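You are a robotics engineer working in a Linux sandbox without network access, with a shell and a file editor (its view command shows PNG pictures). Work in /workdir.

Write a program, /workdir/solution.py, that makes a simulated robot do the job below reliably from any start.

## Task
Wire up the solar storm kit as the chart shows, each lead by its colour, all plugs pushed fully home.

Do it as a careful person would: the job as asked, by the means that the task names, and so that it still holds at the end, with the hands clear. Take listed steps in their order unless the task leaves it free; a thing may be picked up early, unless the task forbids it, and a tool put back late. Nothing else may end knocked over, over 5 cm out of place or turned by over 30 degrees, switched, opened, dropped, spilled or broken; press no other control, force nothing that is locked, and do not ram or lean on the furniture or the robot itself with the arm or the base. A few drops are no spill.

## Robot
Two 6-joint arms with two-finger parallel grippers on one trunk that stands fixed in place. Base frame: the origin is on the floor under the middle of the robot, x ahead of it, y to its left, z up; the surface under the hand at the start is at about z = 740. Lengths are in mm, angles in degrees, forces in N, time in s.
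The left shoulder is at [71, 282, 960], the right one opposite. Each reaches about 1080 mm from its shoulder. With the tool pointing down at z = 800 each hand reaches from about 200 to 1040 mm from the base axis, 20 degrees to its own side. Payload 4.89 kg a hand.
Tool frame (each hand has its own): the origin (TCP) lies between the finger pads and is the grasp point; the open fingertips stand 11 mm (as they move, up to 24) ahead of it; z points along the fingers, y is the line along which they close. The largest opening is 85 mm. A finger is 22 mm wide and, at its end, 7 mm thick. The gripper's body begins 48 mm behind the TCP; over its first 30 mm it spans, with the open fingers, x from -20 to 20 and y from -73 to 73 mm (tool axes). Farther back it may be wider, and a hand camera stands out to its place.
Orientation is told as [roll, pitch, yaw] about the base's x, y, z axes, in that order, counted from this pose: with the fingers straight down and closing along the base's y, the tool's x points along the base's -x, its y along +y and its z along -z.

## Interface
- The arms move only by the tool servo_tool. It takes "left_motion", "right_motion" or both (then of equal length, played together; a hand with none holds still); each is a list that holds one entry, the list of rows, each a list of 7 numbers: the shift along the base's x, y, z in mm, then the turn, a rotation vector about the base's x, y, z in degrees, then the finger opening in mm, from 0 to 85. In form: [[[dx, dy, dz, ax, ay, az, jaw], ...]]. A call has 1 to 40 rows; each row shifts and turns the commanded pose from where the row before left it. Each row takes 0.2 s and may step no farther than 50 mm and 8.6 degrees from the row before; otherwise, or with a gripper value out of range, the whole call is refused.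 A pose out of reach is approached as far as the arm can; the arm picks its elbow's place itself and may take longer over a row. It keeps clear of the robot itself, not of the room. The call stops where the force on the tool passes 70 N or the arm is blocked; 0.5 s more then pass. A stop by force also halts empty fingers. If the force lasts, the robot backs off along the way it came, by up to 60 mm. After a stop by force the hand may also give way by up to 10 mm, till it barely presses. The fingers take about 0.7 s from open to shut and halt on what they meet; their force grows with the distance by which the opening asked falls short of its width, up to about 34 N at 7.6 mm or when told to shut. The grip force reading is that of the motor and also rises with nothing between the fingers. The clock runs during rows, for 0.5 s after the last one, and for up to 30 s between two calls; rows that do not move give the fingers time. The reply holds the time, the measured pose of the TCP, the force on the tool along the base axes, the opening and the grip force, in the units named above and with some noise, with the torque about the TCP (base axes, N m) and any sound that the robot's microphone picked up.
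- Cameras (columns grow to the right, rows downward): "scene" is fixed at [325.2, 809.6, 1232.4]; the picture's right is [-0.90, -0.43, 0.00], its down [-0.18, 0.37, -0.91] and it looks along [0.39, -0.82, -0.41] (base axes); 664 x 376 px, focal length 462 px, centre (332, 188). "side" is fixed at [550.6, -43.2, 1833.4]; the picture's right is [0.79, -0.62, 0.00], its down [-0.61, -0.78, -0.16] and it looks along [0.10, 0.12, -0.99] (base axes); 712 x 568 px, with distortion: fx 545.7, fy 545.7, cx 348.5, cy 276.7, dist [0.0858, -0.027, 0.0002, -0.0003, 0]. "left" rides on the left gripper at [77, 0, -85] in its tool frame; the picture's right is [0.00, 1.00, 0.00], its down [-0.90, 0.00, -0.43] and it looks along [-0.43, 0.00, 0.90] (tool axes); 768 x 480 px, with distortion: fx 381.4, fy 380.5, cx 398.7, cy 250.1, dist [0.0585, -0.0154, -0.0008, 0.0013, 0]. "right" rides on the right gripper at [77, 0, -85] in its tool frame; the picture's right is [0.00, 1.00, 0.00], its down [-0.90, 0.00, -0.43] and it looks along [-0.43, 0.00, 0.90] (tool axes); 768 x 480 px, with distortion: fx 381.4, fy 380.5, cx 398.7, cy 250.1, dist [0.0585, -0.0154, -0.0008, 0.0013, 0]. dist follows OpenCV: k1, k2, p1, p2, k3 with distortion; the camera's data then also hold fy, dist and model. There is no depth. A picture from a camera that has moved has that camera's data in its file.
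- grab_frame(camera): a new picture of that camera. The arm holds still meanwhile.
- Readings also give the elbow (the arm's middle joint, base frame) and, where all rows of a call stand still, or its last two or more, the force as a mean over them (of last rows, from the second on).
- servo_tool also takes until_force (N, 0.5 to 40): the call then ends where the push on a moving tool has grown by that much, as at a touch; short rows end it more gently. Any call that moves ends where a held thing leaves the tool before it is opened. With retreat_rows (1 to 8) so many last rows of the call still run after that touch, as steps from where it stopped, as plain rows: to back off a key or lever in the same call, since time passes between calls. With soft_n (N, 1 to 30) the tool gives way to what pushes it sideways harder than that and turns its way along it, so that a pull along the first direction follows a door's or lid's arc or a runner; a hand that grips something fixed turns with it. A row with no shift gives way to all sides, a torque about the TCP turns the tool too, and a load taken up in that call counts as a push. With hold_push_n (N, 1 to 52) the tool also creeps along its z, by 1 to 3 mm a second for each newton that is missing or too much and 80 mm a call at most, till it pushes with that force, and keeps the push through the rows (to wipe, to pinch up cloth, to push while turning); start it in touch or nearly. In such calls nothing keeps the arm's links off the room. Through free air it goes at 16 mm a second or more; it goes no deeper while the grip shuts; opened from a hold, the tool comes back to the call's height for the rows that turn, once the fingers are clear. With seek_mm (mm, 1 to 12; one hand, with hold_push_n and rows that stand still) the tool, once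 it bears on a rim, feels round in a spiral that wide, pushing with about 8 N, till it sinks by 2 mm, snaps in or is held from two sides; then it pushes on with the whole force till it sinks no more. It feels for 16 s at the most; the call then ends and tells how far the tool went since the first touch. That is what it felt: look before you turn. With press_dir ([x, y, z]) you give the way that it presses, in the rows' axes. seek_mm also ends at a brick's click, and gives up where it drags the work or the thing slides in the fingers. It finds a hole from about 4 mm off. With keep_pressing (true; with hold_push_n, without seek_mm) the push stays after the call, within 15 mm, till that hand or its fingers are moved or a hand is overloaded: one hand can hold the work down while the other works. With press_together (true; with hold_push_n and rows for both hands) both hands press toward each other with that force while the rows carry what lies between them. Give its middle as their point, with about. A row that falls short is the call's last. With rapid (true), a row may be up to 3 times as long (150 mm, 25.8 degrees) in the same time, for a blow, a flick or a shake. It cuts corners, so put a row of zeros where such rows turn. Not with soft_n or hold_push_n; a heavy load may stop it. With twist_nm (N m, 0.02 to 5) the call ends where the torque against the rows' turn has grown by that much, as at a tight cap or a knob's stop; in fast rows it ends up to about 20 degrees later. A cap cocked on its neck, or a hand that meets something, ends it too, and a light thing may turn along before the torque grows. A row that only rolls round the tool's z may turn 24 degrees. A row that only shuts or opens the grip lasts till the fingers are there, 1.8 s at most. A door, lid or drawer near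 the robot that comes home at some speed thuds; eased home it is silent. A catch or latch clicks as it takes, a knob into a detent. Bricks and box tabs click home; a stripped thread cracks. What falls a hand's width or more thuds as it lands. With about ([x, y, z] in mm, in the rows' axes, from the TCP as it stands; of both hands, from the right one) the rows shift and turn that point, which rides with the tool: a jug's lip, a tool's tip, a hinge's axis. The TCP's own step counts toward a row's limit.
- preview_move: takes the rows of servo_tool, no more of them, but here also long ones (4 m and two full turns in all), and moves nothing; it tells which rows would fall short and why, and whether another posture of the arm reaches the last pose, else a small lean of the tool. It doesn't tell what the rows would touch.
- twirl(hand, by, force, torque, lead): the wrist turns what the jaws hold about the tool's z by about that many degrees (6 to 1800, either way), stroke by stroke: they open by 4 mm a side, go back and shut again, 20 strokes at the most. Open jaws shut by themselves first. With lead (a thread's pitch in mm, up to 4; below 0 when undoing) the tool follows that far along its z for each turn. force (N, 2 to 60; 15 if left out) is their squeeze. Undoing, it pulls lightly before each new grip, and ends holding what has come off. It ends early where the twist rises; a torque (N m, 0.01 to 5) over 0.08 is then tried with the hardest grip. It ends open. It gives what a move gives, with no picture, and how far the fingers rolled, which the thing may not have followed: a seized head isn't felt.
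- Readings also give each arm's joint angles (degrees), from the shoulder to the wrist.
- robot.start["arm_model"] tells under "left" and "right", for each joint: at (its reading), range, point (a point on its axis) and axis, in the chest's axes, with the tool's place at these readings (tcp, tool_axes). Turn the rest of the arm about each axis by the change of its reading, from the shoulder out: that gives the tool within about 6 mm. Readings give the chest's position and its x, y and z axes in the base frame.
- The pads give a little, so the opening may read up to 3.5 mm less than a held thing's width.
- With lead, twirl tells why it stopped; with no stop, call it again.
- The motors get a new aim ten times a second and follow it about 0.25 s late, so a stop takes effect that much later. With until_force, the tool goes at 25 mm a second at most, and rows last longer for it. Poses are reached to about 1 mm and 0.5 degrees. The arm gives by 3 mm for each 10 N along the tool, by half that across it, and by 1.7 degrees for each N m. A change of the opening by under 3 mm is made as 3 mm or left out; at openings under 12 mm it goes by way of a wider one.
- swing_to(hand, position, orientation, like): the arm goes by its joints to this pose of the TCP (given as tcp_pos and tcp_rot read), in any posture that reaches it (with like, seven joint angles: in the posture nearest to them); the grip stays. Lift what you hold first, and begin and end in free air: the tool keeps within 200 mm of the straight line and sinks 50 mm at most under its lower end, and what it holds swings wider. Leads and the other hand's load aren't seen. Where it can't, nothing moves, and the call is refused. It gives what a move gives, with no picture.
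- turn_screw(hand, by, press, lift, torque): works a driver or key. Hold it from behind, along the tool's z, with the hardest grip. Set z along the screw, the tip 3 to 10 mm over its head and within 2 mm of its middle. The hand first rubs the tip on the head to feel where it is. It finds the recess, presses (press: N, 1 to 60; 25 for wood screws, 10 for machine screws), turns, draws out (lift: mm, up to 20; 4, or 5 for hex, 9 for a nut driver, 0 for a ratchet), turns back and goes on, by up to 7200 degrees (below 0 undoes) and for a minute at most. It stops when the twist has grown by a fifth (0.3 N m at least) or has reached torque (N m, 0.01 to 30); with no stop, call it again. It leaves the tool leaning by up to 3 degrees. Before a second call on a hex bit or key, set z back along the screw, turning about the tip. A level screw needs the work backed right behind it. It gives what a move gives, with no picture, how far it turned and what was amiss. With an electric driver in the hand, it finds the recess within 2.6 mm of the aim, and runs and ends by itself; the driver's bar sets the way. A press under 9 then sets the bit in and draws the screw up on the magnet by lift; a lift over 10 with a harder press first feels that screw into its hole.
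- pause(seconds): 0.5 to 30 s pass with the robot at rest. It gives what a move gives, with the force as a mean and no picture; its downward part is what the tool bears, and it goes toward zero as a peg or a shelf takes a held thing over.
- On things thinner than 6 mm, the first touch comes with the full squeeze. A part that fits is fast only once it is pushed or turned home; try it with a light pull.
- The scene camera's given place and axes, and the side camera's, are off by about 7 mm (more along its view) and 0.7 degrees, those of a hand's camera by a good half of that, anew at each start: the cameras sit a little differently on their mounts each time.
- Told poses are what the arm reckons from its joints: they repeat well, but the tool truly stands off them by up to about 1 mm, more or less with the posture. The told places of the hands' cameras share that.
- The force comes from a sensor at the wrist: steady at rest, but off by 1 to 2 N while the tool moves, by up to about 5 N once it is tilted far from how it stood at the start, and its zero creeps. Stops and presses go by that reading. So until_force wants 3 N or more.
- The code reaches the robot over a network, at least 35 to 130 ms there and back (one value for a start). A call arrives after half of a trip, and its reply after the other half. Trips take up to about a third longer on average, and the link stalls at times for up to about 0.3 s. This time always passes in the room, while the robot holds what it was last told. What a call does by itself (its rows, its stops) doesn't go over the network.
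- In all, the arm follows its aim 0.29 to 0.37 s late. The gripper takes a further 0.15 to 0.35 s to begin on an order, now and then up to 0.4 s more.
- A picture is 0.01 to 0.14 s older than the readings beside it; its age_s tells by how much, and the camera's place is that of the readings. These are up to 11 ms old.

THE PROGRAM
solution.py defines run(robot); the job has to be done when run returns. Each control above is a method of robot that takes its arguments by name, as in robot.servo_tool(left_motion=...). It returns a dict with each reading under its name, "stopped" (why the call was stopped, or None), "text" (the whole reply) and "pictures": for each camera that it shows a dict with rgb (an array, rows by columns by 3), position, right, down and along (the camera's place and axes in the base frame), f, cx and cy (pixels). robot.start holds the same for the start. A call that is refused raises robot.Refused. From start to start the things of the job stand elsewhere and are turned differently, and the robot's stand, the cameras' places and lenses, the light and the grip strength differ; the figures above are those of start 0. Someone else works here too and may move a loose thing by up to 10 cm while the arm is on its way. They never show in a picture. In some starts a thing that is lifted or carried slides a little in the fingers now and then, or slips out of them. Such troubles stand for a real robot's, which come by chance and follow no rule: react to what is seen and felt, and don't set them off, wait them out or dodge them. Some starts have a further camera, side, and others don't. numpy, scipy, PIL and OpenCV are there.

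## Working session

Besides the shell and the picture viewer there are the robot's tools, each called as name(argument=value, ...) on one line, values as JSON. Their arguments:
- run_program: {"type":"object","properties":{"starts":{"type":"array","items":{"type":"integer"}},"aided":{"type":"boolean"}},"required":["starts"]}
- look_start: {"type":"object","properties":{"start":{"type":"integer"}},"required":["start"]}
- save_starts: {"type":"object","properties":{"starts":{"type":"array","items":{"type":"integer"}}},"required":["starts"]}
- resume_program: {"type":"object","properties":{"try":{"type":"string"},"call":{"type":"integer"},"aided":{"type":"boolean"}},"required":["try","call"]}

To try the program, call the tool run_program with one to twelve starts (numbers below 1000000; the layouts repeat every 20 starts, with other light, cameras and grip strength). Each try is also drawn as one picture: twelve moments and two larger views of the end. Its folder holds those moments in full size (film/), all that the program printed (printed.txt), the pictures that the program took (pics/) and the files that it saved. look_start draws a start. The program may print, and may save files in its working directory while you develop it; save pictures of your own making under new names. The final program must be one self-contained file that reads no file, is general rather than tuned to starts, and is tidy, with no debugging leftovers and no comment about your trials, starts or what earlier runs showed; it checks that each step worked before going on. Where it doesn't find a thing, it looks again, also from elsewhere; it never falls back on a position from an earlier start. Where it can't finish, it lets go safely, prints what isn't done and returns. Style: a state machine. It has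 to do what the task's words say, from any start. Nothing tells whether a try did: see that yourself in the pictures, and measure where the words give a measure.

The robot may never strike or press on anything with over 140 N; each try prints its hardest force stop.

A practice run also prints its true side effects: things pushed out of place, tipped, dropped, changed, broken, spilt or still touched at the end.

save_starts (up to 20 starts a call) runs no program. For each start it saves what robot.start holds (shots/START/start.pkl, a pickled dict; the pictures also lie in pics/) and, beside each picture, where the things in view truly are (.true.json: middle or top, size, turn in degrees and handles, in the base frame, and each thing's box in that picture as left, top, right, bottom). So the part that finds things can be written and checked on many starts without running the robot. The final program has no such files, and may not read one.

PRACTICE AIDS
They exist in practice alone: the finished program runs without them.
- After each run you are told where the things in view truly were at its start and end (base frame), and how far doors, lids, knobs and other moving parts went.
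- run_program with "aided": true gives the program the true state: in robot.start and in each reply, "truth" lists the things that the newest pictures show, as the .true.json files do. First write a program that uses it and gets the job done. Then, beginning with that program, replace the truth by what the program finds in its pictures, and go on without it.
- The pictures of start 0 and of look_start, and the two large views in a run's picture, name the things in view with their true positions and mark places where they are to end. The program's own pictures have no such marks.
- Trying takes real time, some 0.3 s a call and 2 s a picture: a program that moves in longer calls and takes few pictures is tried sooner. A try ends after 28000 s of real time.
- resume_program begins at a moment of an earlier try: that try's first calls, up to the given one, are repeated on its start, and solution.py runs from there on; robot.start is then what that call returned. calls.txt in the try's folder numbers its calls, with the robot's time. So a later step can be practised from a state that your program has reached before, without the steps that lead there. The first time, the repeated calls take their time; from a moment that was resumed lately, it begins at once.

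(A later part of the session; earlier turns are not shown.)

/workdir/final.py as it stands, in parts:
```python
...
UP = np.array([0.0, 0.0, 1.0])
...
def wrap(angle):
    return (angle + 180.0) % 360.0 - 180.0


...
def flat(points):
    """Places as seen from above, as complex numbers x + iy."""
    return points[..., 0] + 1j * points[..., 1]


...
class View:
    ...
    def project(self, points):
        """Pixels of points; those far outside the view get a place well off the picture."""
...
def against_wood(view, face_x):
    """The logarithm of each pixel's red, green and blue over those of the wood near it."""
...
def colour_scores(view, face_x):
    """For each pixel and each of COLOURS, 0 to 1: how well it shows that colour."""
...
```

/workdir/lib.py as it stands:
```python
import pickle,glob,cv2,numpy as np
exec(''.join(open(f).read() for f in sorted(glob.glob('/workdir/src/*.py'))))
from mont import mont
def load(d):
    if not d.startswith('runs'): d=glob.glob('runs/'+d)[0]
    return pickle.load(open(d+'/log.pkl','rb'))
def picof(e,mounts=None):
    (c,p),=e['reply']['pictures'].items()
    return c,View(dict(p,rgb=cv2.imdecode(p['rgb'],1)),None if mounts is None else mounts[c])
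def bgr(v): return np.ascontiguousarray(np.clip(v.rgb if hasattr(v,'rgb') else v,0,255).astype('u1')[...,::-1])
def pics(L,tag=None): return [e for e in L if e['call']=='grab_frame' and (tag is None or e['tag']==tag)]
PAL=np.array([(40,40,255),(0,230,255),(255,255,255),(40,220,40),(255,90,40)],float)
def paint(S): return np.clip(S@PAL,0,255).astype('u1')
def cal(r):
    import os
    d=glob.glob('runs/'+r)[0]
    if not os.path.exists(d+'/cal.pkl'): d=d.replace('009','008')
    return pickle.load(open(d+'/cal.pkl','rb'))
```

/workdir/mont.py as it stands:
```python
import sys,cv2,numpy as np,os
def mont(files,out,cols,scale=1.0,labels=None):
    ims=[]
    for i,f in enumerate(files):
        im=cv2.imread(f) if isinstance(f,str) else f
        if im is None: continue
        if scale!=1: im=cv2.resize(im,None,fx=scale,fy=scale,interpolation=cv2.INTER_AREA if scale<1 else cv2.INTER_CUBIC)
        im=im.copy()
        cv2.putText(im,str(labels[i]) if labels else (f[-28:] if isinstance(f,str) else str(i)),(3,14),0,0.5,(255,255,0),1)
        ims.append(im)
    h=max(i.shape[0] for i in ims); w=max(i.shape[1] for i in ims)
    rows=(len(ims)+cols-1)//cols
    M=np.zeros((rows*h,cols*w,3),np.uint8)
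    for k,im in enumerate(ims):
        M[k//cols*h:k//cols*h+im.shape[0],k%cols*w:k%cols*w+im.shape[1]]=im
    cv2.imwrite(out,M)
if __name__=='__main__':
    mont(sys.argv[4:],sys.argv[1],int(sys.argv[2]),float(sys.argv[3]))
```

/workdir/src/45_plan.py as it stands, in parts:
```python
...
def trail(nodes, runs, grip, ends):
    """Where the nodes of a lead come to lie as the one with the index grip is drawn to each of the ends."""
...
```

run_program(starts=[100,104,107,115], aided=true)

```text
start 100: the program ran to its end; ended at 381 s after 198 calls; force stops 0; side effects: none; picture: runs/010_start100/film.png
truly, at the start (base frame, mm): red lead middle [515.0, 213.0, 741.0]; red plug middle [581.0, 324.0, 747.0], turned -53.0 degrees; red plug middle [635.0, 231.0, 747.0], turned -55.0 degrees; yellow lead middle [585.0, 140.0, 744.0]; yellow plug middle [709.0, 163.0, 746.0], turned -105.0 degrees; yellow plug middle [682.0, 62.0, 746.0], turned -105.0 degrees; white lead middle [593.0, 80.0, 744.0]; white plug middle [715.0, 102.0, 746.0], turned -104.0 degrees; white plug middle [690.0, 1.0, 746.0], turned -104.0 degrees; green lead middle [588.0, -117.0, 743.0]; green plug middle [708.0, -84.0, 746.0], turned -99.0 degrees; green plug middle [692.0, -186.0, 746.0], turned -99.0 degrees; blue lead middle [638.0, -275.0, 743.0]; blue plug middle [761.0, -260.0, 746.0], turned -107.0 degrees; blue plug middle [730.0, -359.0, 746.0], turned -107.0 degrees
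truly, at the end (base frame, mm): red lead middle [690.0, 204.0, 762.0]; red plug middle [796.0, 285.0, 785.0], turned -90.0 degrees; red plug middle [796.0, 111.0, 785.0], turned -92.0 degrees; yellow lead middle [702.0, 289.0, 767.0]; yellow plug middle [796.0, 420.0, 786.0], turned -90.0 degrees; yellow plug middle [796.0, 158.0, 785.0], turned -90.0 degrees; white lead middle [688.0, -163.0, 762.0]; white plug middle [796.0, -85.0, 785.0], turned -90.0 degrees; white plug middle [796.0, -240.0, 785.0], turned -90.0 degrees; green lead middle [685.0, 12.0, 763.0]; green plug middle [796.0, 62.0, 785.0], turned -90.0 degrees; green plug middle [796.0, -39.0, 785.0], turned -90.0 degrees; blue lead middle [698.0, -247.0, 762.0]; blue plug middle [796.0, -131.0, 785.0], turned -90.0 degrees; blue plug middle [796.0, -365.0, 785.0], turned -90.0 degrees

start 104: the program ran to its end; ended at 393 s after 221 calls; force stops 0; side effects: none; picture: runs/010_start104/film.png
truly, at the start (base frame, mm): red lead middle [431.0, 397.0, 743.0]; red plug middle [525.0, 479.0, 746.0], turned -74.0 degrees; red plug middle [554.0, 379.0, 746.0], turned -74.0 degrees; yellow lead middle [413.0, 216.0, 743.0]; yellow plug middle [536.0, 233.0, 746.0], turned -107.0 degrees; yellow plug middle [507.0, 134.0, 746.0], turned -107.0 degrees; white lead middle [481.0, 83.0, 745.0]; white plug middle [581.0, 146.0, 746.0], turned -79.0 degrees; white plug middle [601.0, 44.0, 746.0], turned -79.0 degrees; green lead middle [492.0, 26.0, 743.0]; green plug middle [599.0, 90.0, 746.0], turned -84.0 degrees; green plug middle [611.0, -13.0, 746.0], turned -84.0 degrees; blue lead middle [494.0, -103.0, 743.0]; blue plug middle [616.0, -130.0, 746.0], turned -127.0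 degrees; blue plug middle [553.0, -213.0, 746.0], turned -127.0 degrees
truly, at the end (base frame, mm): red lead middle [539.0, 248.0, 762.0]; red plug middle [646.0, 335.0, 785.0], turned -90.0 degrees; red plug middle [646.0, 160.0, 785.0], turned -90.0 degrees; yellow lead middle [552.0, 339.0, 767.0]; yellow plug middle [646.0, 470.0, 786.0], turned -90.0 degrees; yellow plug middle [646.0, 208.0, 785.0], turned -90.0 degrees; white lead middle [541.0, -102.0, 761.0]; white plug middle [646.0, -35.0, 785.0], turned -90.0 degrees; white plug middle [646.0, -190.0, 785.0], turned -90.0 degrees; green lead middle [535.0, 61.0, 763.0]; green plug middle [646.0, 112.0, 786.0], turned -91.0 degrees; green plug middle [646.0, 11.0, 785.0], turned -91.0 degrees; blue lead middle [548.0, -197.0, 762.0]; blue plug middle [646.0, -81.0, 784.0], turned -90.0 degrees; blue plug middle [645.0, -314.0, 786.0], turned -91.0 degrees

start 107: the program ran to its end; ended at 417 s after 259 calls; force stops 0; side effects: none; picture: runs/010_start107/film.png
truly, at the start (base frame, mm): red lead middle [610.0, 171.0, 744.0]; red plug middle [718.0, 230.0, 746.0], turned -87.0 degrees; red plug middle [728.0, 127.0, 746.0], turned -86.0 degrees; yellow lead middle [582.0, 140.0, 743.0]; yellow plug middle [703.0, 172.0, 746.0], turned -97.0 degrees; yellow plug middle [686.0, 72.0, 746.0], turned -99.0 degrees; white lead middle [633.0, -56.0, 743.0]; white plug middle [731.0, 22.0, 746.0], turned -77.0 degrees; white plug middle [754.0, -79.0, 746.0], turned -77.0 degrees; green lead middle [597.0, -131.0, 744.0]; green plug middle [721.0, -143.0, 747.0], turned -120.0 degrees; green plug middle [670.0, -233.0, 746.0], turned -120.0 degrees; blue lead middle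 [579.0, -363.0, 743.0]; blue plug middle [697.0, -323.0, 746.0], turned -96.0 degrees; blue plug middle [686.0, -426.0, 746.0], turned -96.0 degrees
truly, at the end (base frame, mm): red lead middle [690.0, 97.0, 762.0]; red plug middle [796.0, 185.0, 785.0], turned -90.0 degrees; red plug middle [796.0, 10.0, 785.0], turned -90.0 degrees; yellow lead middle [702.0, 189.0, 765.0]; yellow plug middle [796.0, 320.0, 784.0], turned -90.0 degrees; yellow plug middle [796.0, 58.0, 784.0], turned -90.0 degrees; white lead middle [494.0, -430.0, 631.0]; white plug middle [496.0, -431.0, 430.0], turned 15.0 degrees; white plug middle [595.0, -375.0, 748.0], turned 86.0 degrees; green lead middle [685.0, -88.0, 762.0]; green plug middle [796.0, -38.0, 785.0], turned -90.0 degrees; green plug middle [796.0, -139.0, 785.0], turned -90.0 degrees; blue lead middle [698.0, -348.0, 761.0]; blue plug middle [796.0, -231.0, 785.0], turned -90.0 degrees; blue plug middle [796.0, -465.0, 785.0], turned -90.0 degrees
Not done: the white lead is not plugged in at both ends.

start 115: the program ran to its end; ended at 626 s after 379 calls; force stops 1, the hardest at 73 N; side effects: solar white lead a on the floor; solar white lead b on the floor; picture: runs/010_start115/film.png
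truly, at the start (base frame, mm): red lead middle [576.0, 240.0, 741.0]; red plug middle [685.0, 300.0, 746.0], turned -86.0 degrees; red plug middle [693.0, 197.0, 746.0], turned -86.0 degrees; yellow lead middle [598.0, 12.0, 743.0]; yellow plug middle [698.0, 87.0, 747.0], turned -77.0 degrees; yellow plug middle [721.0, -15.0, 746.0], turned -78.0 degrees; white lead middle [710.0, 124.0, 743.0]; white plug middle [828.0, 164.0, 746.0], turned -96.0 degrees; white plug middle [818.0, 60.0, 746.0], turned -96.0 degrees; green lead middle [662.0, -135.0, 744.0]; green plug middle [779.0, -95.0, 746.0], turned -91.0 degrees; green plug middle [772.0, -192.0, 746.0], turned -96.0 degrees; blue lead middle [605.0, -237.0, 743.0]; blue plug middle [725.0, -263.0, 746.0], turned -128.0 degrees; blue plug middle [667.0, -347.0, 746.0], turned -127.0 degrees
truly, at the end (base frame, mm): red lead middle [552.0, 184.0, 566.0]; red plug middle [581.0, 190.0, 746.0], turned 34.0 degrees; red plug middle [566.0, 193.0, 354.0], turned -131.0 degrees; yellow lead middle [774.0, 232.0, 778.0]; yellow plug middle [846.0, 369.0, 785.0], turned -87.0 degrees; yellow plug middle [846.0, 108.0, 785.0], turned 73.0 degrees; white lead middle [505.0, -127.0, 4.0]; white plug middle [484.0, -226.0, 6.0], turned 146.0 degrees; white plug middle [522.0, -231.0, 8.0], turned -148.0 degrees; green lead middle [735.0, -37.0, 762.0]; green plug middle [846.0, 12.0, 785.0], turned -90.0 degrees; green plug middle [846.0, -89.0, 785.0], turned -90.0 degrees; blue lead middle [748.0, -298.0, 762.0]; blue plug middle [846.0, -181.0, 785.0], turned -90.0 degrees; blue plug middle [846.0, -415.0, 785.0], turned -90.0 degrees
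Not done: the red lead is not plugged in at both ends.
Not done: the white lead is not plugged in at both ends.
```

```bash
cd /workdir && for s in 100 104 107 115; do echo "== $s $(cat runs/010_start$s/time.txt)"; cat runs/010_start$s/notes.txt | sed 's/  */ /g; s/| carry | insert//; s/| release/rel/' | cut -c1-250; echo; done
cat > plans.py <<'E'
from lib import *
import sys
# plans.py run n0-n1|n,n,.. cols scale [tagprefixes]
r=sys.argv[1]; L=load(r); so,m=cal(r)[:2]; P={p['n']:p for p in pickle.load(open(glob.glob('runs/'+r)[0]+'/plans.pkl','rb'))}
a=sys.argv[2]; N=range(int(a.split('-')[0]),int(a.split('-')[1])+1) if '-' in a else [int(x) for x in a.split(',')]
pre=tuple(sys.argv[5].split(',')) if len(sys.argv)>5 else ('plan','survey')
ims=[];lab=[]
for n in N:
    if n>=len(L): break
    if ',' in a and L[n]['call']!='grab_frame': n=next(k for k in range(n,len(L)) if L[k]['call']=='grab_frame')
    e=L[n]
    if e['call']!='grab_frame' or not e['tag'].startswith(pre): continue
    v=picof(e,m)[1]; im=bgr(v)
    if n in P:
        p=P[n]; cv2.polylines(im,[v.project(p['path']).astype(np.int32)],False,(0,0,0),1)
        nxt=next((x['tag'] for x in L[n+1:] if not x['tag'].startswith('plan')),'')
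        if p['slide'] and nxt.startswith('slide'): cv2.arrowedLine(im,*(tuple(v.project(q).astype(int)) for q in p['slide']),(255,0,255),2,tipLength=.05)
    ims.append(im[:400]); lab.append('%d %s'%(n,e['tag']))
mont(ims,'v/a.png',int(sys.argv[3]),float(sys.argv[4]),lab)
E
```

```text
== 100 real 1497 cpu 16

1 1s - find_kit | read_chart | measure | survey 
28 47s R plan {228,212@37 174,120@35 u:} P0.10/1 S0.38(279,174>290,144) | pick fit0.99/1 g13.3  <snap> push11.7 rel 3:-0.7 
41 70s R plan {221,211@71 in u:y} P2.08/0 S2.05(240,148>290,118) | pick fit1.00/1 g13.3  <snap> push12.7 rel 1:-0.7 
54 97s B plan {51,-369@-17 81,-468@-17 u:} P0.04/1 S0.06(243,-375>270,-375) | pick fit1.00/0 g13.0  <snap> push8.1 rel 9:-1.9 
68 119s B plan {50,-371@-10 in u:} P0.00/0 S0.02(201,-385>230,-385) | pick fit1.00/1 g13.0  <snap> push9.0 rel 7:-0.8 
81 141s W plan {95,-8@-13 120,-108@-13 u:} P0.55/1 S0.41(283,-41>250,-281) | pick fit1.00/1 g13.0  push0.1 <snap> [5 (right hand): it sank and bears again, or is held fro] feel9.2(-1.6,1.7) rel 8:-0.9 
95 169s W plan {128,-18@74 in u:} P0.09/0 S0.07(148,-99>230,-159) | pick fit0.89/1 g13.0  push7.7 <snap> push14.6 rel 6:-2.1 
110 205s Y plan {100,53@-18 126,-58@-19 u:} P1.23/1 S0.28(271,76>270,316) | slide g1.4 
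123 222s Y plan {164,184@-61 248,122@-62 u:} P0.14/0 S0.15(269,320>330,320) | pick fit1.00/1 g13.0  push-1.6 <snap> [5 (left hand): it sank and bears again, or is held from] feel7.7(-1.3,2.5) rel 0:-0.1 
137 250s Y plan {in 244,121@-85 u:} P0.13/1 S0.12(249,205>290,235) | pick fit1.00/0 g13.0  <snap> push8.2 rel 2:-0.8 
150 278s G plan {104,-193@-7 120,-295@-10 u:wb} Pinf/0 S0.19(281,-188>370,-68) | slide g3.6 
161 293s G plan {206,-124@-30 245,-195@-16 u:} P0.09/0 S0.17(278,-81>210,8) | pick fit1.00/1 g13.0  <snap> push6.9 rel 4:-0.6 
174 316s G plan {in 238,-206@-80 u:} P0.11/1 S0.08(248,-140>310,-140) | pick fit1.00/1 g13.3  push1.4 feel1.9(-3.4,0.9) <snap> [5 (right hand): it sank and bears again, or is held fro] feel7.0(-2.0,1.8) rel 5:-0.1 
189 377s G inspect 9:-2.2 8:-1.8 7:0.2 6:-1.9 5:-0.3 4:0.8 3:-0.6 2:-0.3 1:-0.7 0:-0.6 
198 380s G finish 

== 104 real 1562 cpu 17

1 2s - find_kit | read_chart | measure | survey 
28 45s R plan {136,316@16 107,217@16 u:} P0.12/1 S0.13(278,192>310,192) | pick fit1.00/2 g12.8  push-0.4 feel3.8(-1.8,3.2) <snap> push11.1 rel 3:-0.9 
44 88s R plan {132,284@71 in u:} P0.08/0 S0.04(153,221>210,191) | pick fit1.00/2 g12.8  <snap> push7.2 rel 1:-1.7 
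57 114s B plan {49,-290@-37 111,-371@-36 u:} P0.77/1 S0.08(217,-215>250,-215) | slide g2.0 
68 128s B plan {78,-271@-33 136,-352@-28 u:} P0.06/0 S0.08(236,-200>250,-170) | pick fit1.00/4 g12.8  <snap> push6.1 rel 7:-0.9 
81 149s B plan {in 133,-356@-31 u:} P0.00/1 S0.02(202,-308>210,-278) | pick fit1.00/3 g12.8  push-3.1 <snap> [5 (right hand): it sank and bears again, or is held fro] feel5.6(-1.3,4.2) rel 9:-1.9 
95 175s W plan {83,-15@10 62,-117@11 u:} P0.79/1 S0.39(245,-73>190,-283) | pick fit1.00/2 g12.8  <snap> push8.7 rel 8:-1.4 
108 197s W plan {127,-8@77 in u:} P0.10/0 S0.12(144,-222>170,-252) | pick fit0.91/0 low-1.8 g12.8  push2.1 [5 (right hand): it sank and bears again, or is held fro] feel6.5(-1.4,2.1) push10.2 <snap> push12.2 rel 6:-2.0 
126 238s Y plan {124,72@-16 141,-87@-22 u:r} P3.91/0 S0.42(264,90>330,210) | slide g3.2 low8.7 
137 254s Y plan {197,162@-25 232,29@-37 u:} P0.16/1 S0.38(273,195>210,255) | pick fit1.00/2 g12.8  <snap> push6.1 rel 2:-1.9 
152 274s Y plan {175,175@52 in u:} P0.01/0 S0.03(203,137>250,137) | pick fit1.00/2 g12.8  push0.2 <snap> [5 (left hand): it sank and bears again, or is held from] feel9.3(-0.8,2.5) rel 0:-0.9 
166 304s G plan {64,-74@16 53,-173@5 u:} P1.04/0 S0.12(239,-141>270,-21) | slide g0.4 
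175 318s G plan {69,-76@7 57,-173@7 u:} P1.04/0 S0.12(231,-177>290,-57) | slide g0.8 
185 333s G plan {120,-66@-29 137,-149@-28 u:} P0.04/1 S0.07(282,-6>310,-6) | pick fit1.00/2 low1.9 g12.8  <snap> push7.2 rel 5:-0.3 
198 354s G plan {97,-54@8 in u:} P0.00/0 S0.02(142,-62>170,-62) | pick fit1.00/2 g12.8  push-1.1 <snap> [5 (right hand): it sank and bears again, or is held fro] feel7.9(-0.2,3.1) rel 4:-0.3 
212 390s G inspect 9:-1.6 8:-1.3 7:-0.9 6:-1.4 5:-0.7 4:0.4 3:-0.8 2:-1.8 1:-2.2 0:-0.9 
221 392s G finish 

== 107 real 1516 cpu 20

1 1s - find_kit | read_chart | measure | survey 
28 47s R plan {95,219@3 85,117@4 u:} P0.08/1 S0.10(260,130>290,130) | pick fit1.00/1 g13.0  push-1.4 <snap> [5 (left hand): it sank and bears again, or is held from] feel7.4(-0.6,3.4) rel 3:-1.2 
42 72s R plan {91,212@33 in u:} P0.00/0 S0.23(190,34>170,-85) | pick fit0.99/2 g13.3  <snap> push8.9 rel 1:-1.3 
55 96s Y plan {120,166@-3 126,62@-9 u:r} P3.05/1 S0.23(280,173>370,293) | slide g3.2 
67 112s Y plan {213,227@-31 247,161@-18 u:} P0.09/0 S1.22(269,261>190,321) | pick fit1.00/2 g13.3  <snap> push6.9 rel 0:-1.6 
80 134s Y plan {in 240,148@-80 u:} P0.12/1 S0.09(250,214>290,244) | pick fit1.00/4 low-1.7 g13.3  <snap> push7.5 rel 2:-2.3 
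93 162s G plan {93,-152@-30 143,-241@-29 u:} P0.08/0 S0.10(281,-134>290,-104) | pick fit1.00/2 g13.0  <snap> push6.4 rel 4:-1.0 
107 184s G plan {in 140,-241@-46 u:} P0.00/1 S0.02(196,-176>210,-146) | pick fit1.00/3 low-1.5 g13.0  <snap> push6.4 rel 5:-0.8 
120 207s B plan {117,-333@-6 127,-435@-6 u:} P0.06/1 S0.15(275,-325>310,-325) | pick fit1.00/1 low-1.2 g13.0  push2.5 push4.2 push5.1 push5.5 <snap> push9.9 rel 9:-1.9 
141 245s B plan {113,-335@24 in u:} P0.00/0 S0.02(224,-467>230,-497) | pick fit1.00/1 g13.0  <snap> push6.6 rel 7:-1.7 
154 274s W plan {82,14@14 59,-87@11 u:gr} P3.73/1 S0.27(234,-106>350,-316) | slide low-1.6 g3.2 low-2.2 
170 298s W plan {286,-139@56 195,-203@54? u:} Pinf/0 S1.14(263,-272>190,-422) | slide g2.5 
186 326s W plan 
196 339s W plan 
206 352s W plan 
216 368s W plan 
228 381s W plan 
238 395s W plan 
248 413s W inspect 9:-1.6 7:-1.6 5:-1.1 4:-0.5 3:-1.4 2:-2.2 1:-0.8 0:-1.0 
259 416s W finish 

== 115 real 2131 cpu 28

1 1s - find_kit | read_chart | measure | survey 
28 47s Y plan {160,26@12 138,-74@11 u:} P2.25/1 S0.68(240,-96>150,293) | slide g0.5 
36 58s Y plan {160,26@12 138,-74@13 u:} P2.25/1 S0.60(281,0>170,300) | slide g1.2 
46 75s Y plan {106,194@-67 217,87@-75 u:} P1.14/0 S0.78(224,308>330,398) | pick fit1.00/2 g13.2  <snap> push10.4 rel 0:-0.4 
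59 100s Y plan {in 219,88@-76 u:} Pinf/0 S0.31(237,265>170,475) | slide g3.2 
69 116s Y plan {in 211,297@-100 u:} Pinf/0 S1.68(179,438>110,78) | slide g3.2 
79 137s Y plan {in 204,77@-147 u:} Pinf/0 S2.50(145,111>110,231) | slide g2.8 
91 153s Y plan {in 148,172@-117 u:} P0.25/1 Sinf | pick fit0.71/2 g13.2  <snap> push11.7 rel 2:-1.0 
104 183s G plan {82,-154@-1 88,-250@-6 u:} P0.07/0 S0.09(259,-159>290,-159) | pick fit1.00/1 g12.8  <snap> push8.2 rel 4:-0.5 
118 205s G plan {in 86,-247@-35 u:} P0.00/1 S0.02(123,-219>130,-189) | pick fit1.00/0 g12.8  <snap> push10.6 rel 5:-0.8 
131 227s B plan {135,-323@-38 193,-405@-36 u:} P0.06/1 S0.13(265,-233>290,-203) | pick fit1.00/1 g12.8  <snap> push10.3 rel 9:-1.9 
144 251s B plan {120,-323@34 in u:} P0.00/0 S0.02(222,-468>230,-498) | pick fit1.00/2 g12.8  <snap> push7.7 rel 7:-1.9 
159 273s W plan {32,107@-21 42,2@-16 u:y} P4.05/1 S0.47(207,73>310,-346) | slide g3.2 
169 306s W plan <thud, thud> 
181 310s R plan {156,282@90 156,252@-44 u:} P0.11/1 S0.19(164,264>230,264) | pick fit1.00/2 low10.4 
189 319s R plan {156,282@89 157,252@-44 u:} P1.11/1 S1.20(164,265>230,265) | pick fit1.00/2 low10.6 
196 329s R plan {156,282@89 157,252@-44 u:} P1.40/0 S2.19(164,264>230,264) | pick fit0.54/2 low3.5 g12.8  push4.2 push15.9 push16.8 push17.8 push16.2 rel 1:none 
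217 374s R plan {38,192@170 168,224@-129 u:} P2.96/1 S0.87(81,336>330,-53) | slide g2.8 
229 398s R plan {120,97@132 224,14@-141 u:} Pinf/0 S0.29(160,63>290,123) | slide g2.5 
243 426s R plan 
253 444s W plan 
264 462s R plan 
275 482s W plan 
288 501s R plan 
301 519s W plan 
312 536s R plan 
323 555s W plan 
334 573s R plan 
347 590s W plan 
358 607s W plan 
370 623s W inspect 9:-2.2 7:-0.4 5:-0.9 4:-0.5 2:-1.1 0:0.0 
379 626s W finish 
```

```bash
cd /workdir && python plans.py 010_start107 154-190 3 0.8 plan,slide && cp v/a.png v/b.png && python plans.py 010_start115 28-245 4 0.62
```

```text
(no output)
```

View /workdir/v/b.png

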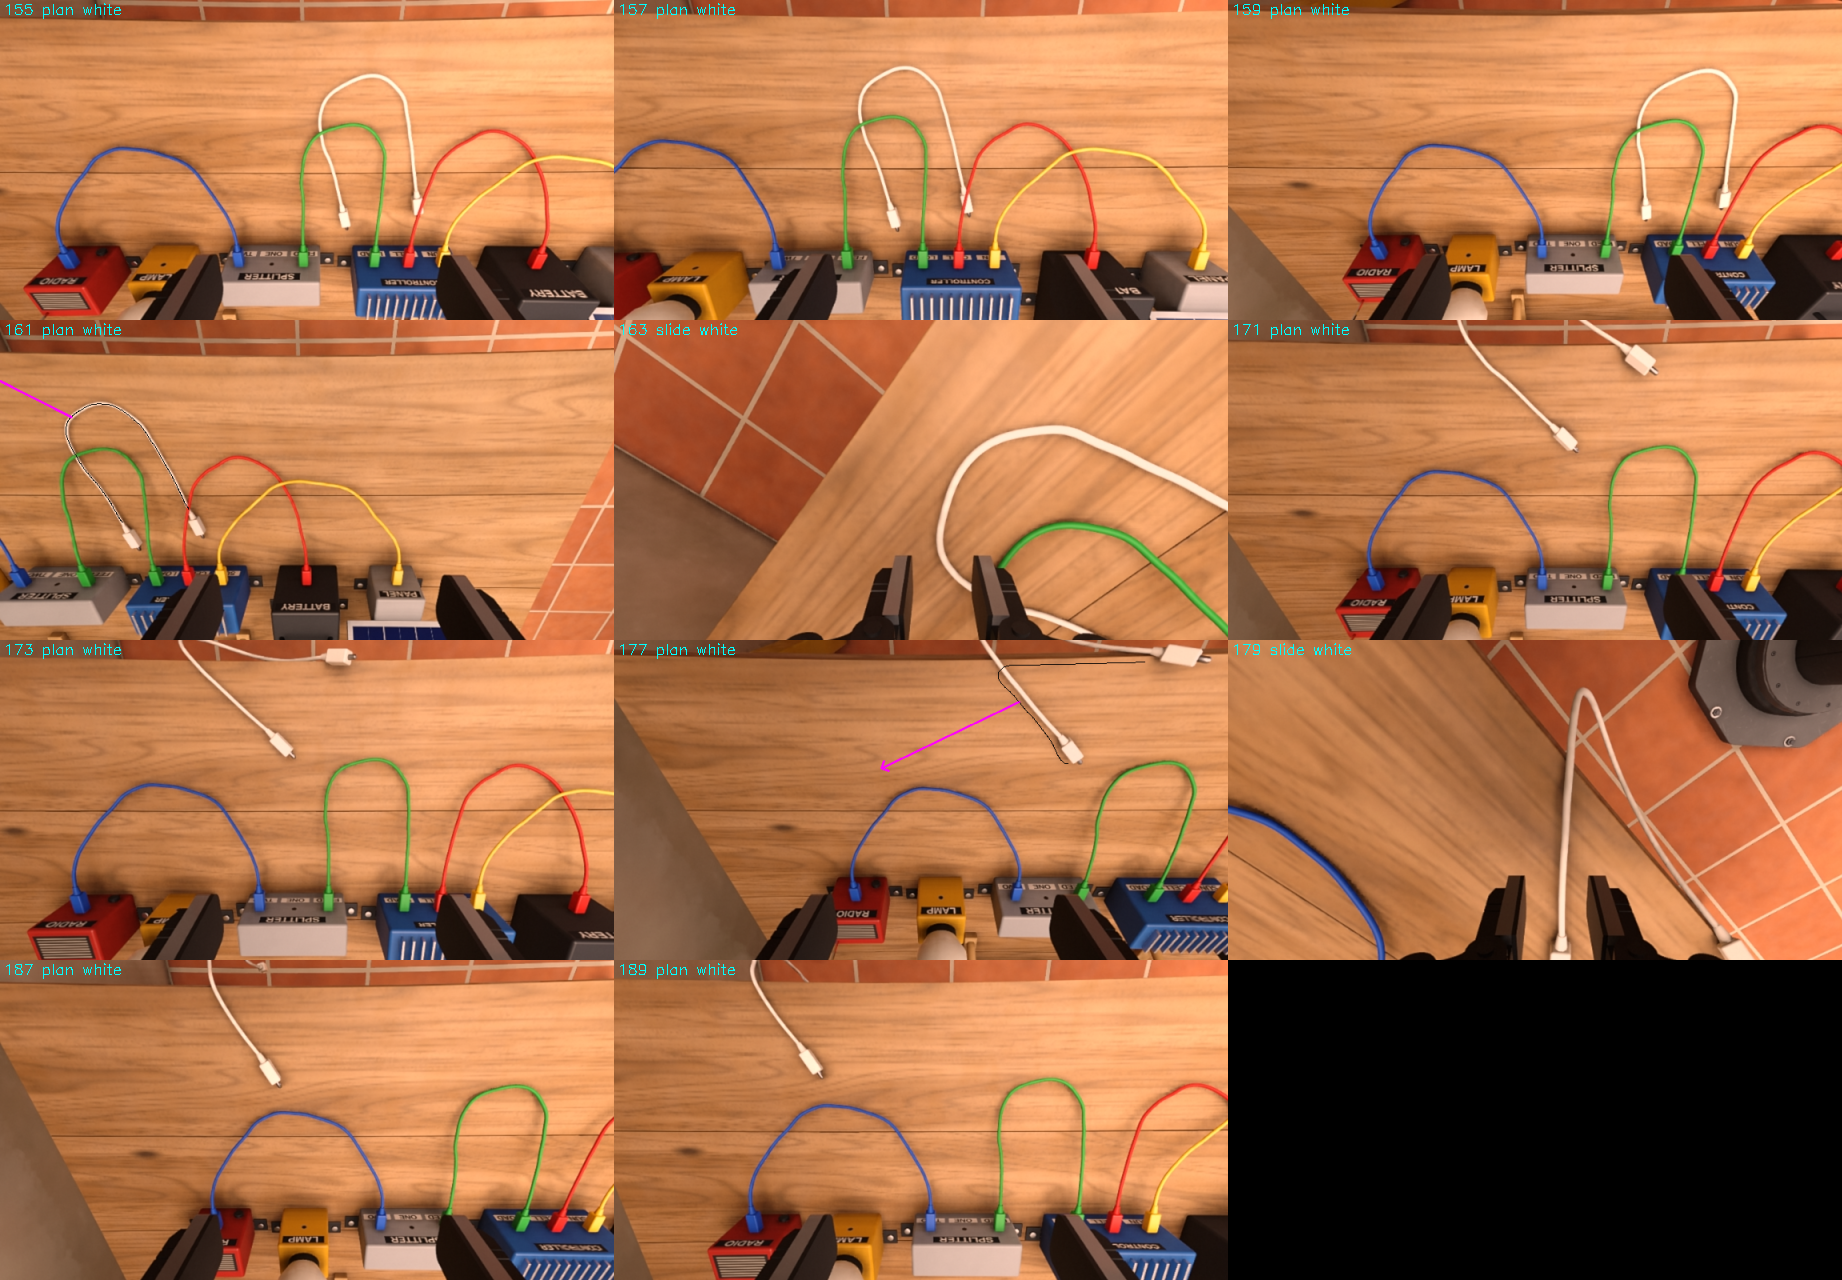

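View /workdir/v/a.png

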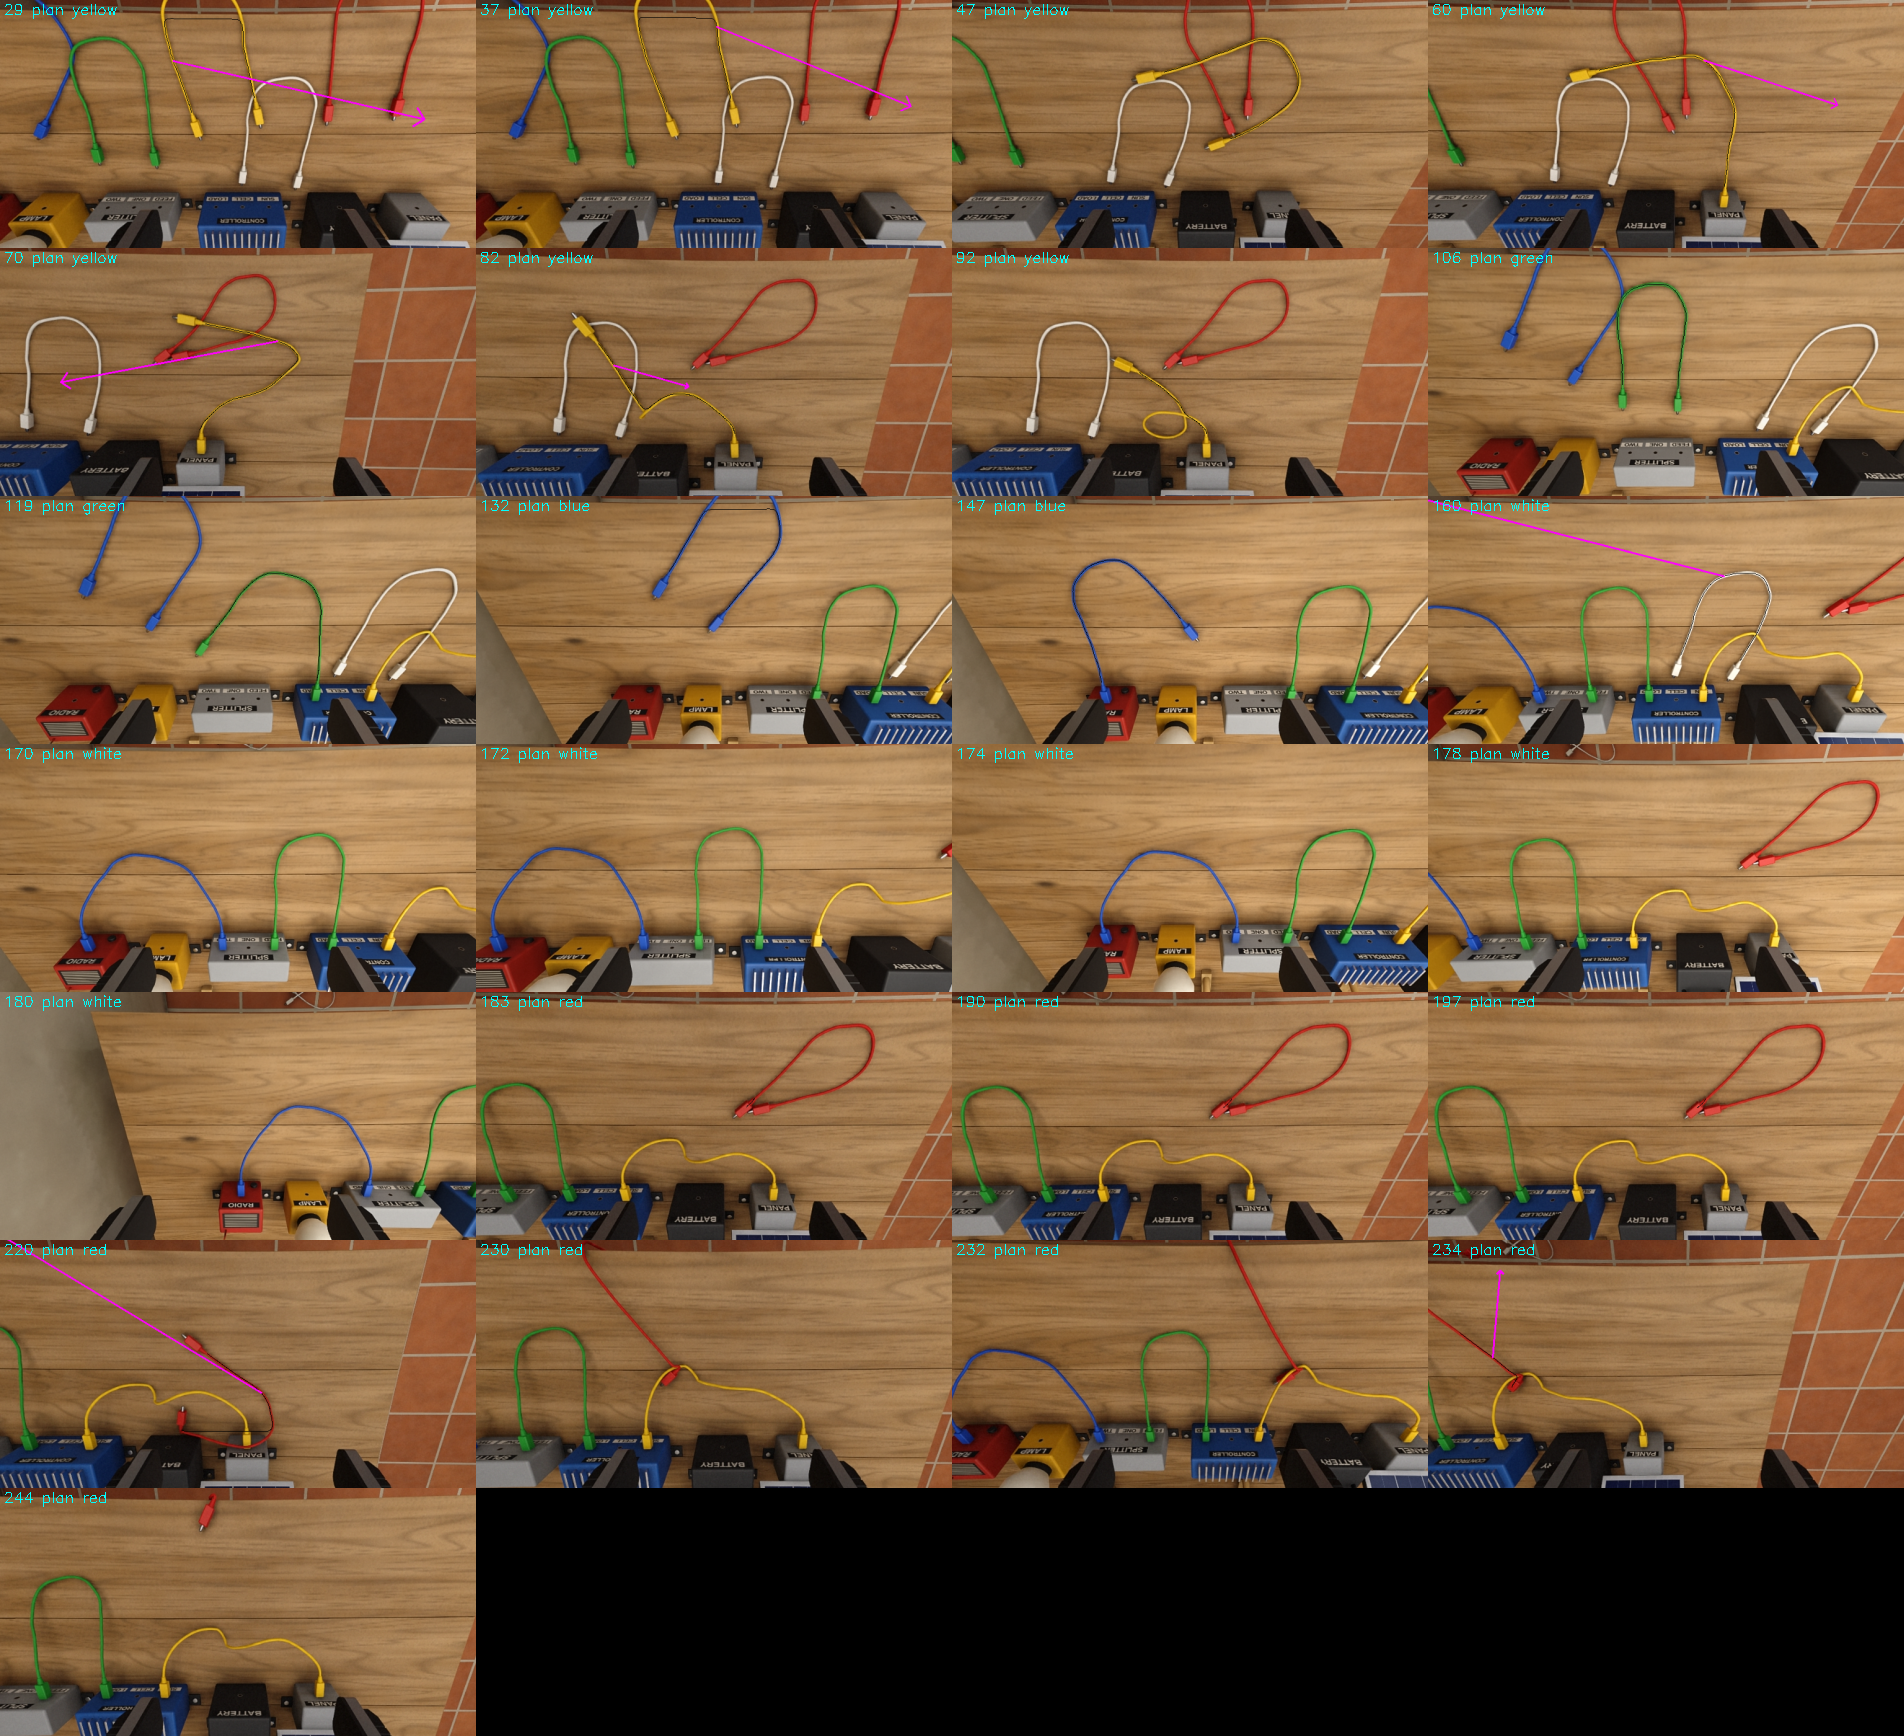

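```bash
cd /workdir && cat > t6.py <<'E'
from lib import *
import sys
np.set_printoptions(precision=0,suppress=True,linewidth=200)
def pulls(pat):
  for d in sorted(glob.glob('runs/'+pat)):
    r=d[5:]; L=load(r); so,m=cal(r)[:2]; P=pickle.load(open(d+'/plans.pkl','rb')); X=so[:,0].mean(); cy=so[3,1]
    for i,p in enumerate(P):
        n=p['n']
        if not(p['slide'] and L[n+1]['tag'].startswith('slide')): continue
        k=next(k for k in range(n+1,len(L)) if not L[k]['tag'].startswith('slide'))
        if k-n<8: continue
        T=next((e['reply'].get('truth') for e in L[k:] if e['call']=='grab_frame'),None)
        if T: act=[(flat(np.array(t['centre'])),wrap(t['yaw']+90)) for t in T if t['name']==p['colour']+' plug' and t['centre'][2]>700]
        else: act=[(flat(q[0]),q[1]) for q in P[i+1]['plugs']] if i+1<len(P) and P[i+1]['colour']==p['colour'] else []
        path=p['path']; steps=np.linspace(0,len(path)-1,len(path)//20+2).astype(int)
        nodes=flat(np.vstack([p['plugs'][0][0],path[steps],p['plugs'][1][0]])); runs=np.r_[-26,steps,steps[-1]+26]
        g=abs(nodes-flat(p['slide'][0])).argmin(); end=flat(p['slide'][1])
        yield r,n,p,nodes,runs,g,end,act,lambda z:'%d,%d'%(X-z.real,z.imag-cy)
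if __name__=='__main__':
  for r,n,p,nodes,runs,g,end,act,f in pulls(sys.argv[1]):
    sh=trail(nodes,runs,g,np.array([end]))[0]
    print(r[-3:],n,p['colour'][0],'s%d/%d'%(runs[g],runs[-2]),f(nodes[g]),'>',f(end),'| was',f(nodes[0]),f(nodes[-1]),'| pred',f(sh[0]),f(sh[-1]),'| is',' '.join(f(a)+'@%d'%y for a,y in sorted(act,key=lambda a:-a[0].imag)))
E
python t6.py '010*'; python - <<'E'
from lib import *
np.set_printoptions(precision=1,suppress=True,linewidth=200)
for r in ('010_start100','010_start104','010_start107','010_start115','008_start0','008_start4','008_start15','008_start16'):
    L=load(r); o=[]
    for i,e in enumerate(L):
        if e['call']=='servo_tool' and e['args'].get('until_force')==24:
            s='left' if 'left_motion' in e['args'] else 'right'; a,b=L[i-1]['reply'],e['reply']
            d=np.array(b[s+'_tcp_pos'])-a[s+'_tcp_pos']
            o.append('%s%s%.1f/%.0f'%(s[0],'*' if 'snap' in b['text'] else 'x',d[2],b[s+'_contact_force'][2]))
    print(r,' '.join(o))
L=load('010_start104')
for i in range(33,38):
    e=L[i]; print(e['tag'],np.array(e['args']['left_motion'][0]).sum(0)[:3],e['reply']['left_tcp_pos'],e['reply']['left_tcp_rot'],e['reply']['left_contact_force'],e['reply']['left_moment'])
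ims=[];lab=[]
for r,n in (('010_start107',155),('010_start107',171),('010_start107',187)):
    L=load(r); so,m=cal(r); v=picof(L[n],m)[1]; S=colour_scores(v,so[3,0]); A=against_wood(v,so[3,0])
    ims.append(np.vstack([bgr(v)[:300,200:620],paint(S)[:300,200:620]])); lab.append(n)
    for t in L[n]['reply']['truth']:
        if t['name']=='white plug' and t['centre'][2]>700: u=v.project(np.array(t['centre'])+6*UP).astype(int); print(v.rgb[u[1],u[0]],v.rgb[u[1]+25,u[0]+25],(A[u[1],u[0]]*100).round())
mont(ims,'v/a.png',3,1,lab)
E
```

```text
100 114 y s157/375 271,76 > 270,316 | was 100,53 126,-58 | pred 195,160 211,114 | is 164,182@-63 248,119@-63
100 152 g s157/374 281,-188 > 370,-68 | was 104,-193 120,-295 | pred 216,-154 218,-212 | is 204,-126@-30 243,-198@-17
104 59 b s176/372 217,-215 > 250,-215 | was 49,-290 111,-371 | pred 77,-278 122,-357 | is 72,-272@-33 131,-354@-29
104 128 y s117/372 264,90 > 330,210 | was 124,72 141,-87 | pred 219,121 202,5 | is 196,161@-25 231,27@-37
104 176 g s214/371 231,-177 > 290,-57 | was 69,-76 57,-173 | pred 84,-75 140,-145 | is 115,-67@-30 132,-151@-28
107 58 y s138/357 280,173 > 370,293 | was 120,166 126,62 | pred 233,209 219,145 | is 210,226@-31 245,160@-18
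107 161 w s215/373 234,-106 > 350,-316 | was 82,14 59,-87 | pred 226,-149 225,-191 | is 286,-140@36 205,-213@46
107 177 w s175/273 263,-272 > 190,-422 | was 286,-139 195,-203 | pred 248,-259 205,-316 | is 214,-386@161
115 37 y s98/335 281,0 > 170,300 | was 160,26 138,-74 | pred 180,176 163,74 | is 106,195@-68 219,87@-77
115 60 y s250/404 237,265 > 170,475 | was 14,309 219,88 | pred 14,309 202,299 | is 13,312@-3 212,297@-101
115 70 y s271/388 179,438 > 110,78 | was 14,309 211,297 | pred 14,309 167,211 | is 13,310@3 207,78@28
115 82 y s290/329 145,111 > 110,231 | was 14,309 204,77 | pred 14,309 138,169 | is 13,310@2 149,173@-116
115 160 w s218/377 207,73 > 310,-346 | was 32,107 42,2 | pred 224,-154 226,-187 | is 
115 220 r s245/359 81,336 > 330,-53 | was 38,192 168,224 | pred 156,102 257,67 | is 113,86@-47
115 234 r s72/126 160,63 > 290,123 | was 120,97 224,14 | pred 207,105 243,57 | is 278,131@124
010_start100 l*0.7/2 l*-0.6/-1 r*0.4/1 r*0.8/0 rx-0.5/-0 rx1.4/1 lx0.0/-1 l*0.2/0 r*0.9/2 rx-0.2/0
010_start104 lx0.7/2 l*1.1/1 r*1.2/1 rx0.1/-2 r*1.4/1 rx1.0/-2 l*0.7/1 lx0.1/-1 r*0.0/-1 rx-1.0/-1
010_start107 lx1.0/2 l*0.8/2 l*1.2/3 l*0.9/3 r*1.3/2 r*1.5/2 rx0.5/-0 r*1.1/3
010_start115 l*0.0/0 l*0.4/2 r*-0.4/-0 r*0.8/2 r*0.1/1 r*0.4/1 lx-0.4/2
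008_start0 r*-0.4/2 r*0.5/4 r*0.5/1 rx-1.9/1 rx0.3/-0 rx0.1/1 l*0.5/2 l*0.1/1 l*0.4/-0 lx0.0/-1
008_start4 r*-1.0/4 r*-0.7/-0 r*-0.9/2 r*-0.6/2 r*-0.8/0 rx0.8/1 l*-1.2/-1 l*-0.2/3 lx-0.2/-1 lx0.3/-0
008_start15 r*0.6/1 r*0.8/3 r*0.8/4 rx-0.7/2 rx0.5/0 rx0.1/1 lx1.0/0 l*1.0/1 l*0.1/1 l*1.0/3
008_start16 r*0.4/-1 r*0.3/-1 r*-0.2/-0 r*0.7/-1 rx-1.2/1 rx0.0/0 l*0.7/4 l*0.9/0 l*0.8/3 l*1.2/7
pick red [  0.   0. -28.] [540.3, 374.0, 768.5] [-0.1, -18.0, 16.3] [-0.2, -0.1, -0.1] [0.01, -0.03, 0.06]
pick red [0. 0. 0.] [540.2, 374.0, 768.5] [-0.1, -18.0, 15.8] [-0.3, -0.3, 0.0] [0.03, -0.05, 0.07]
pick red [ 0.  0. -5.] [540.2, 374.0, 768.5] [-0.2, -18.2, 15.8] [-2.0, 0.0, 12.9] [-0.01, 0.01, 0.07]
carry red [  76.1 -213.8   41.8] [616.5, 160.7, 805.1] [-0.3, -18.0, 0.0] [0.0, -0.2, 0.0] [0.0, 0.02, 0.05]
insert red [31.7  0.   0. ] [622.9, 160.6, 805.8] [-0.3, -17.7, -0.1] [1.3, -1.4, 2.1] [-0.07, -0.16, -0.03]
[255. 250. 225.] [217. 144.  91.] [13. 51. 84.]
[254. 250. 226.] [117.  68.  37.] [15. 53. 86.]
[251. 210. 179.] [244. 168. 115.] [15. 35. 58.]
[255. 235. 208.] [219. 145.  92.] [19. 49. 78.]
[255. 245. 214.] [218. 143.  89.] [23. 59. 88.]
```

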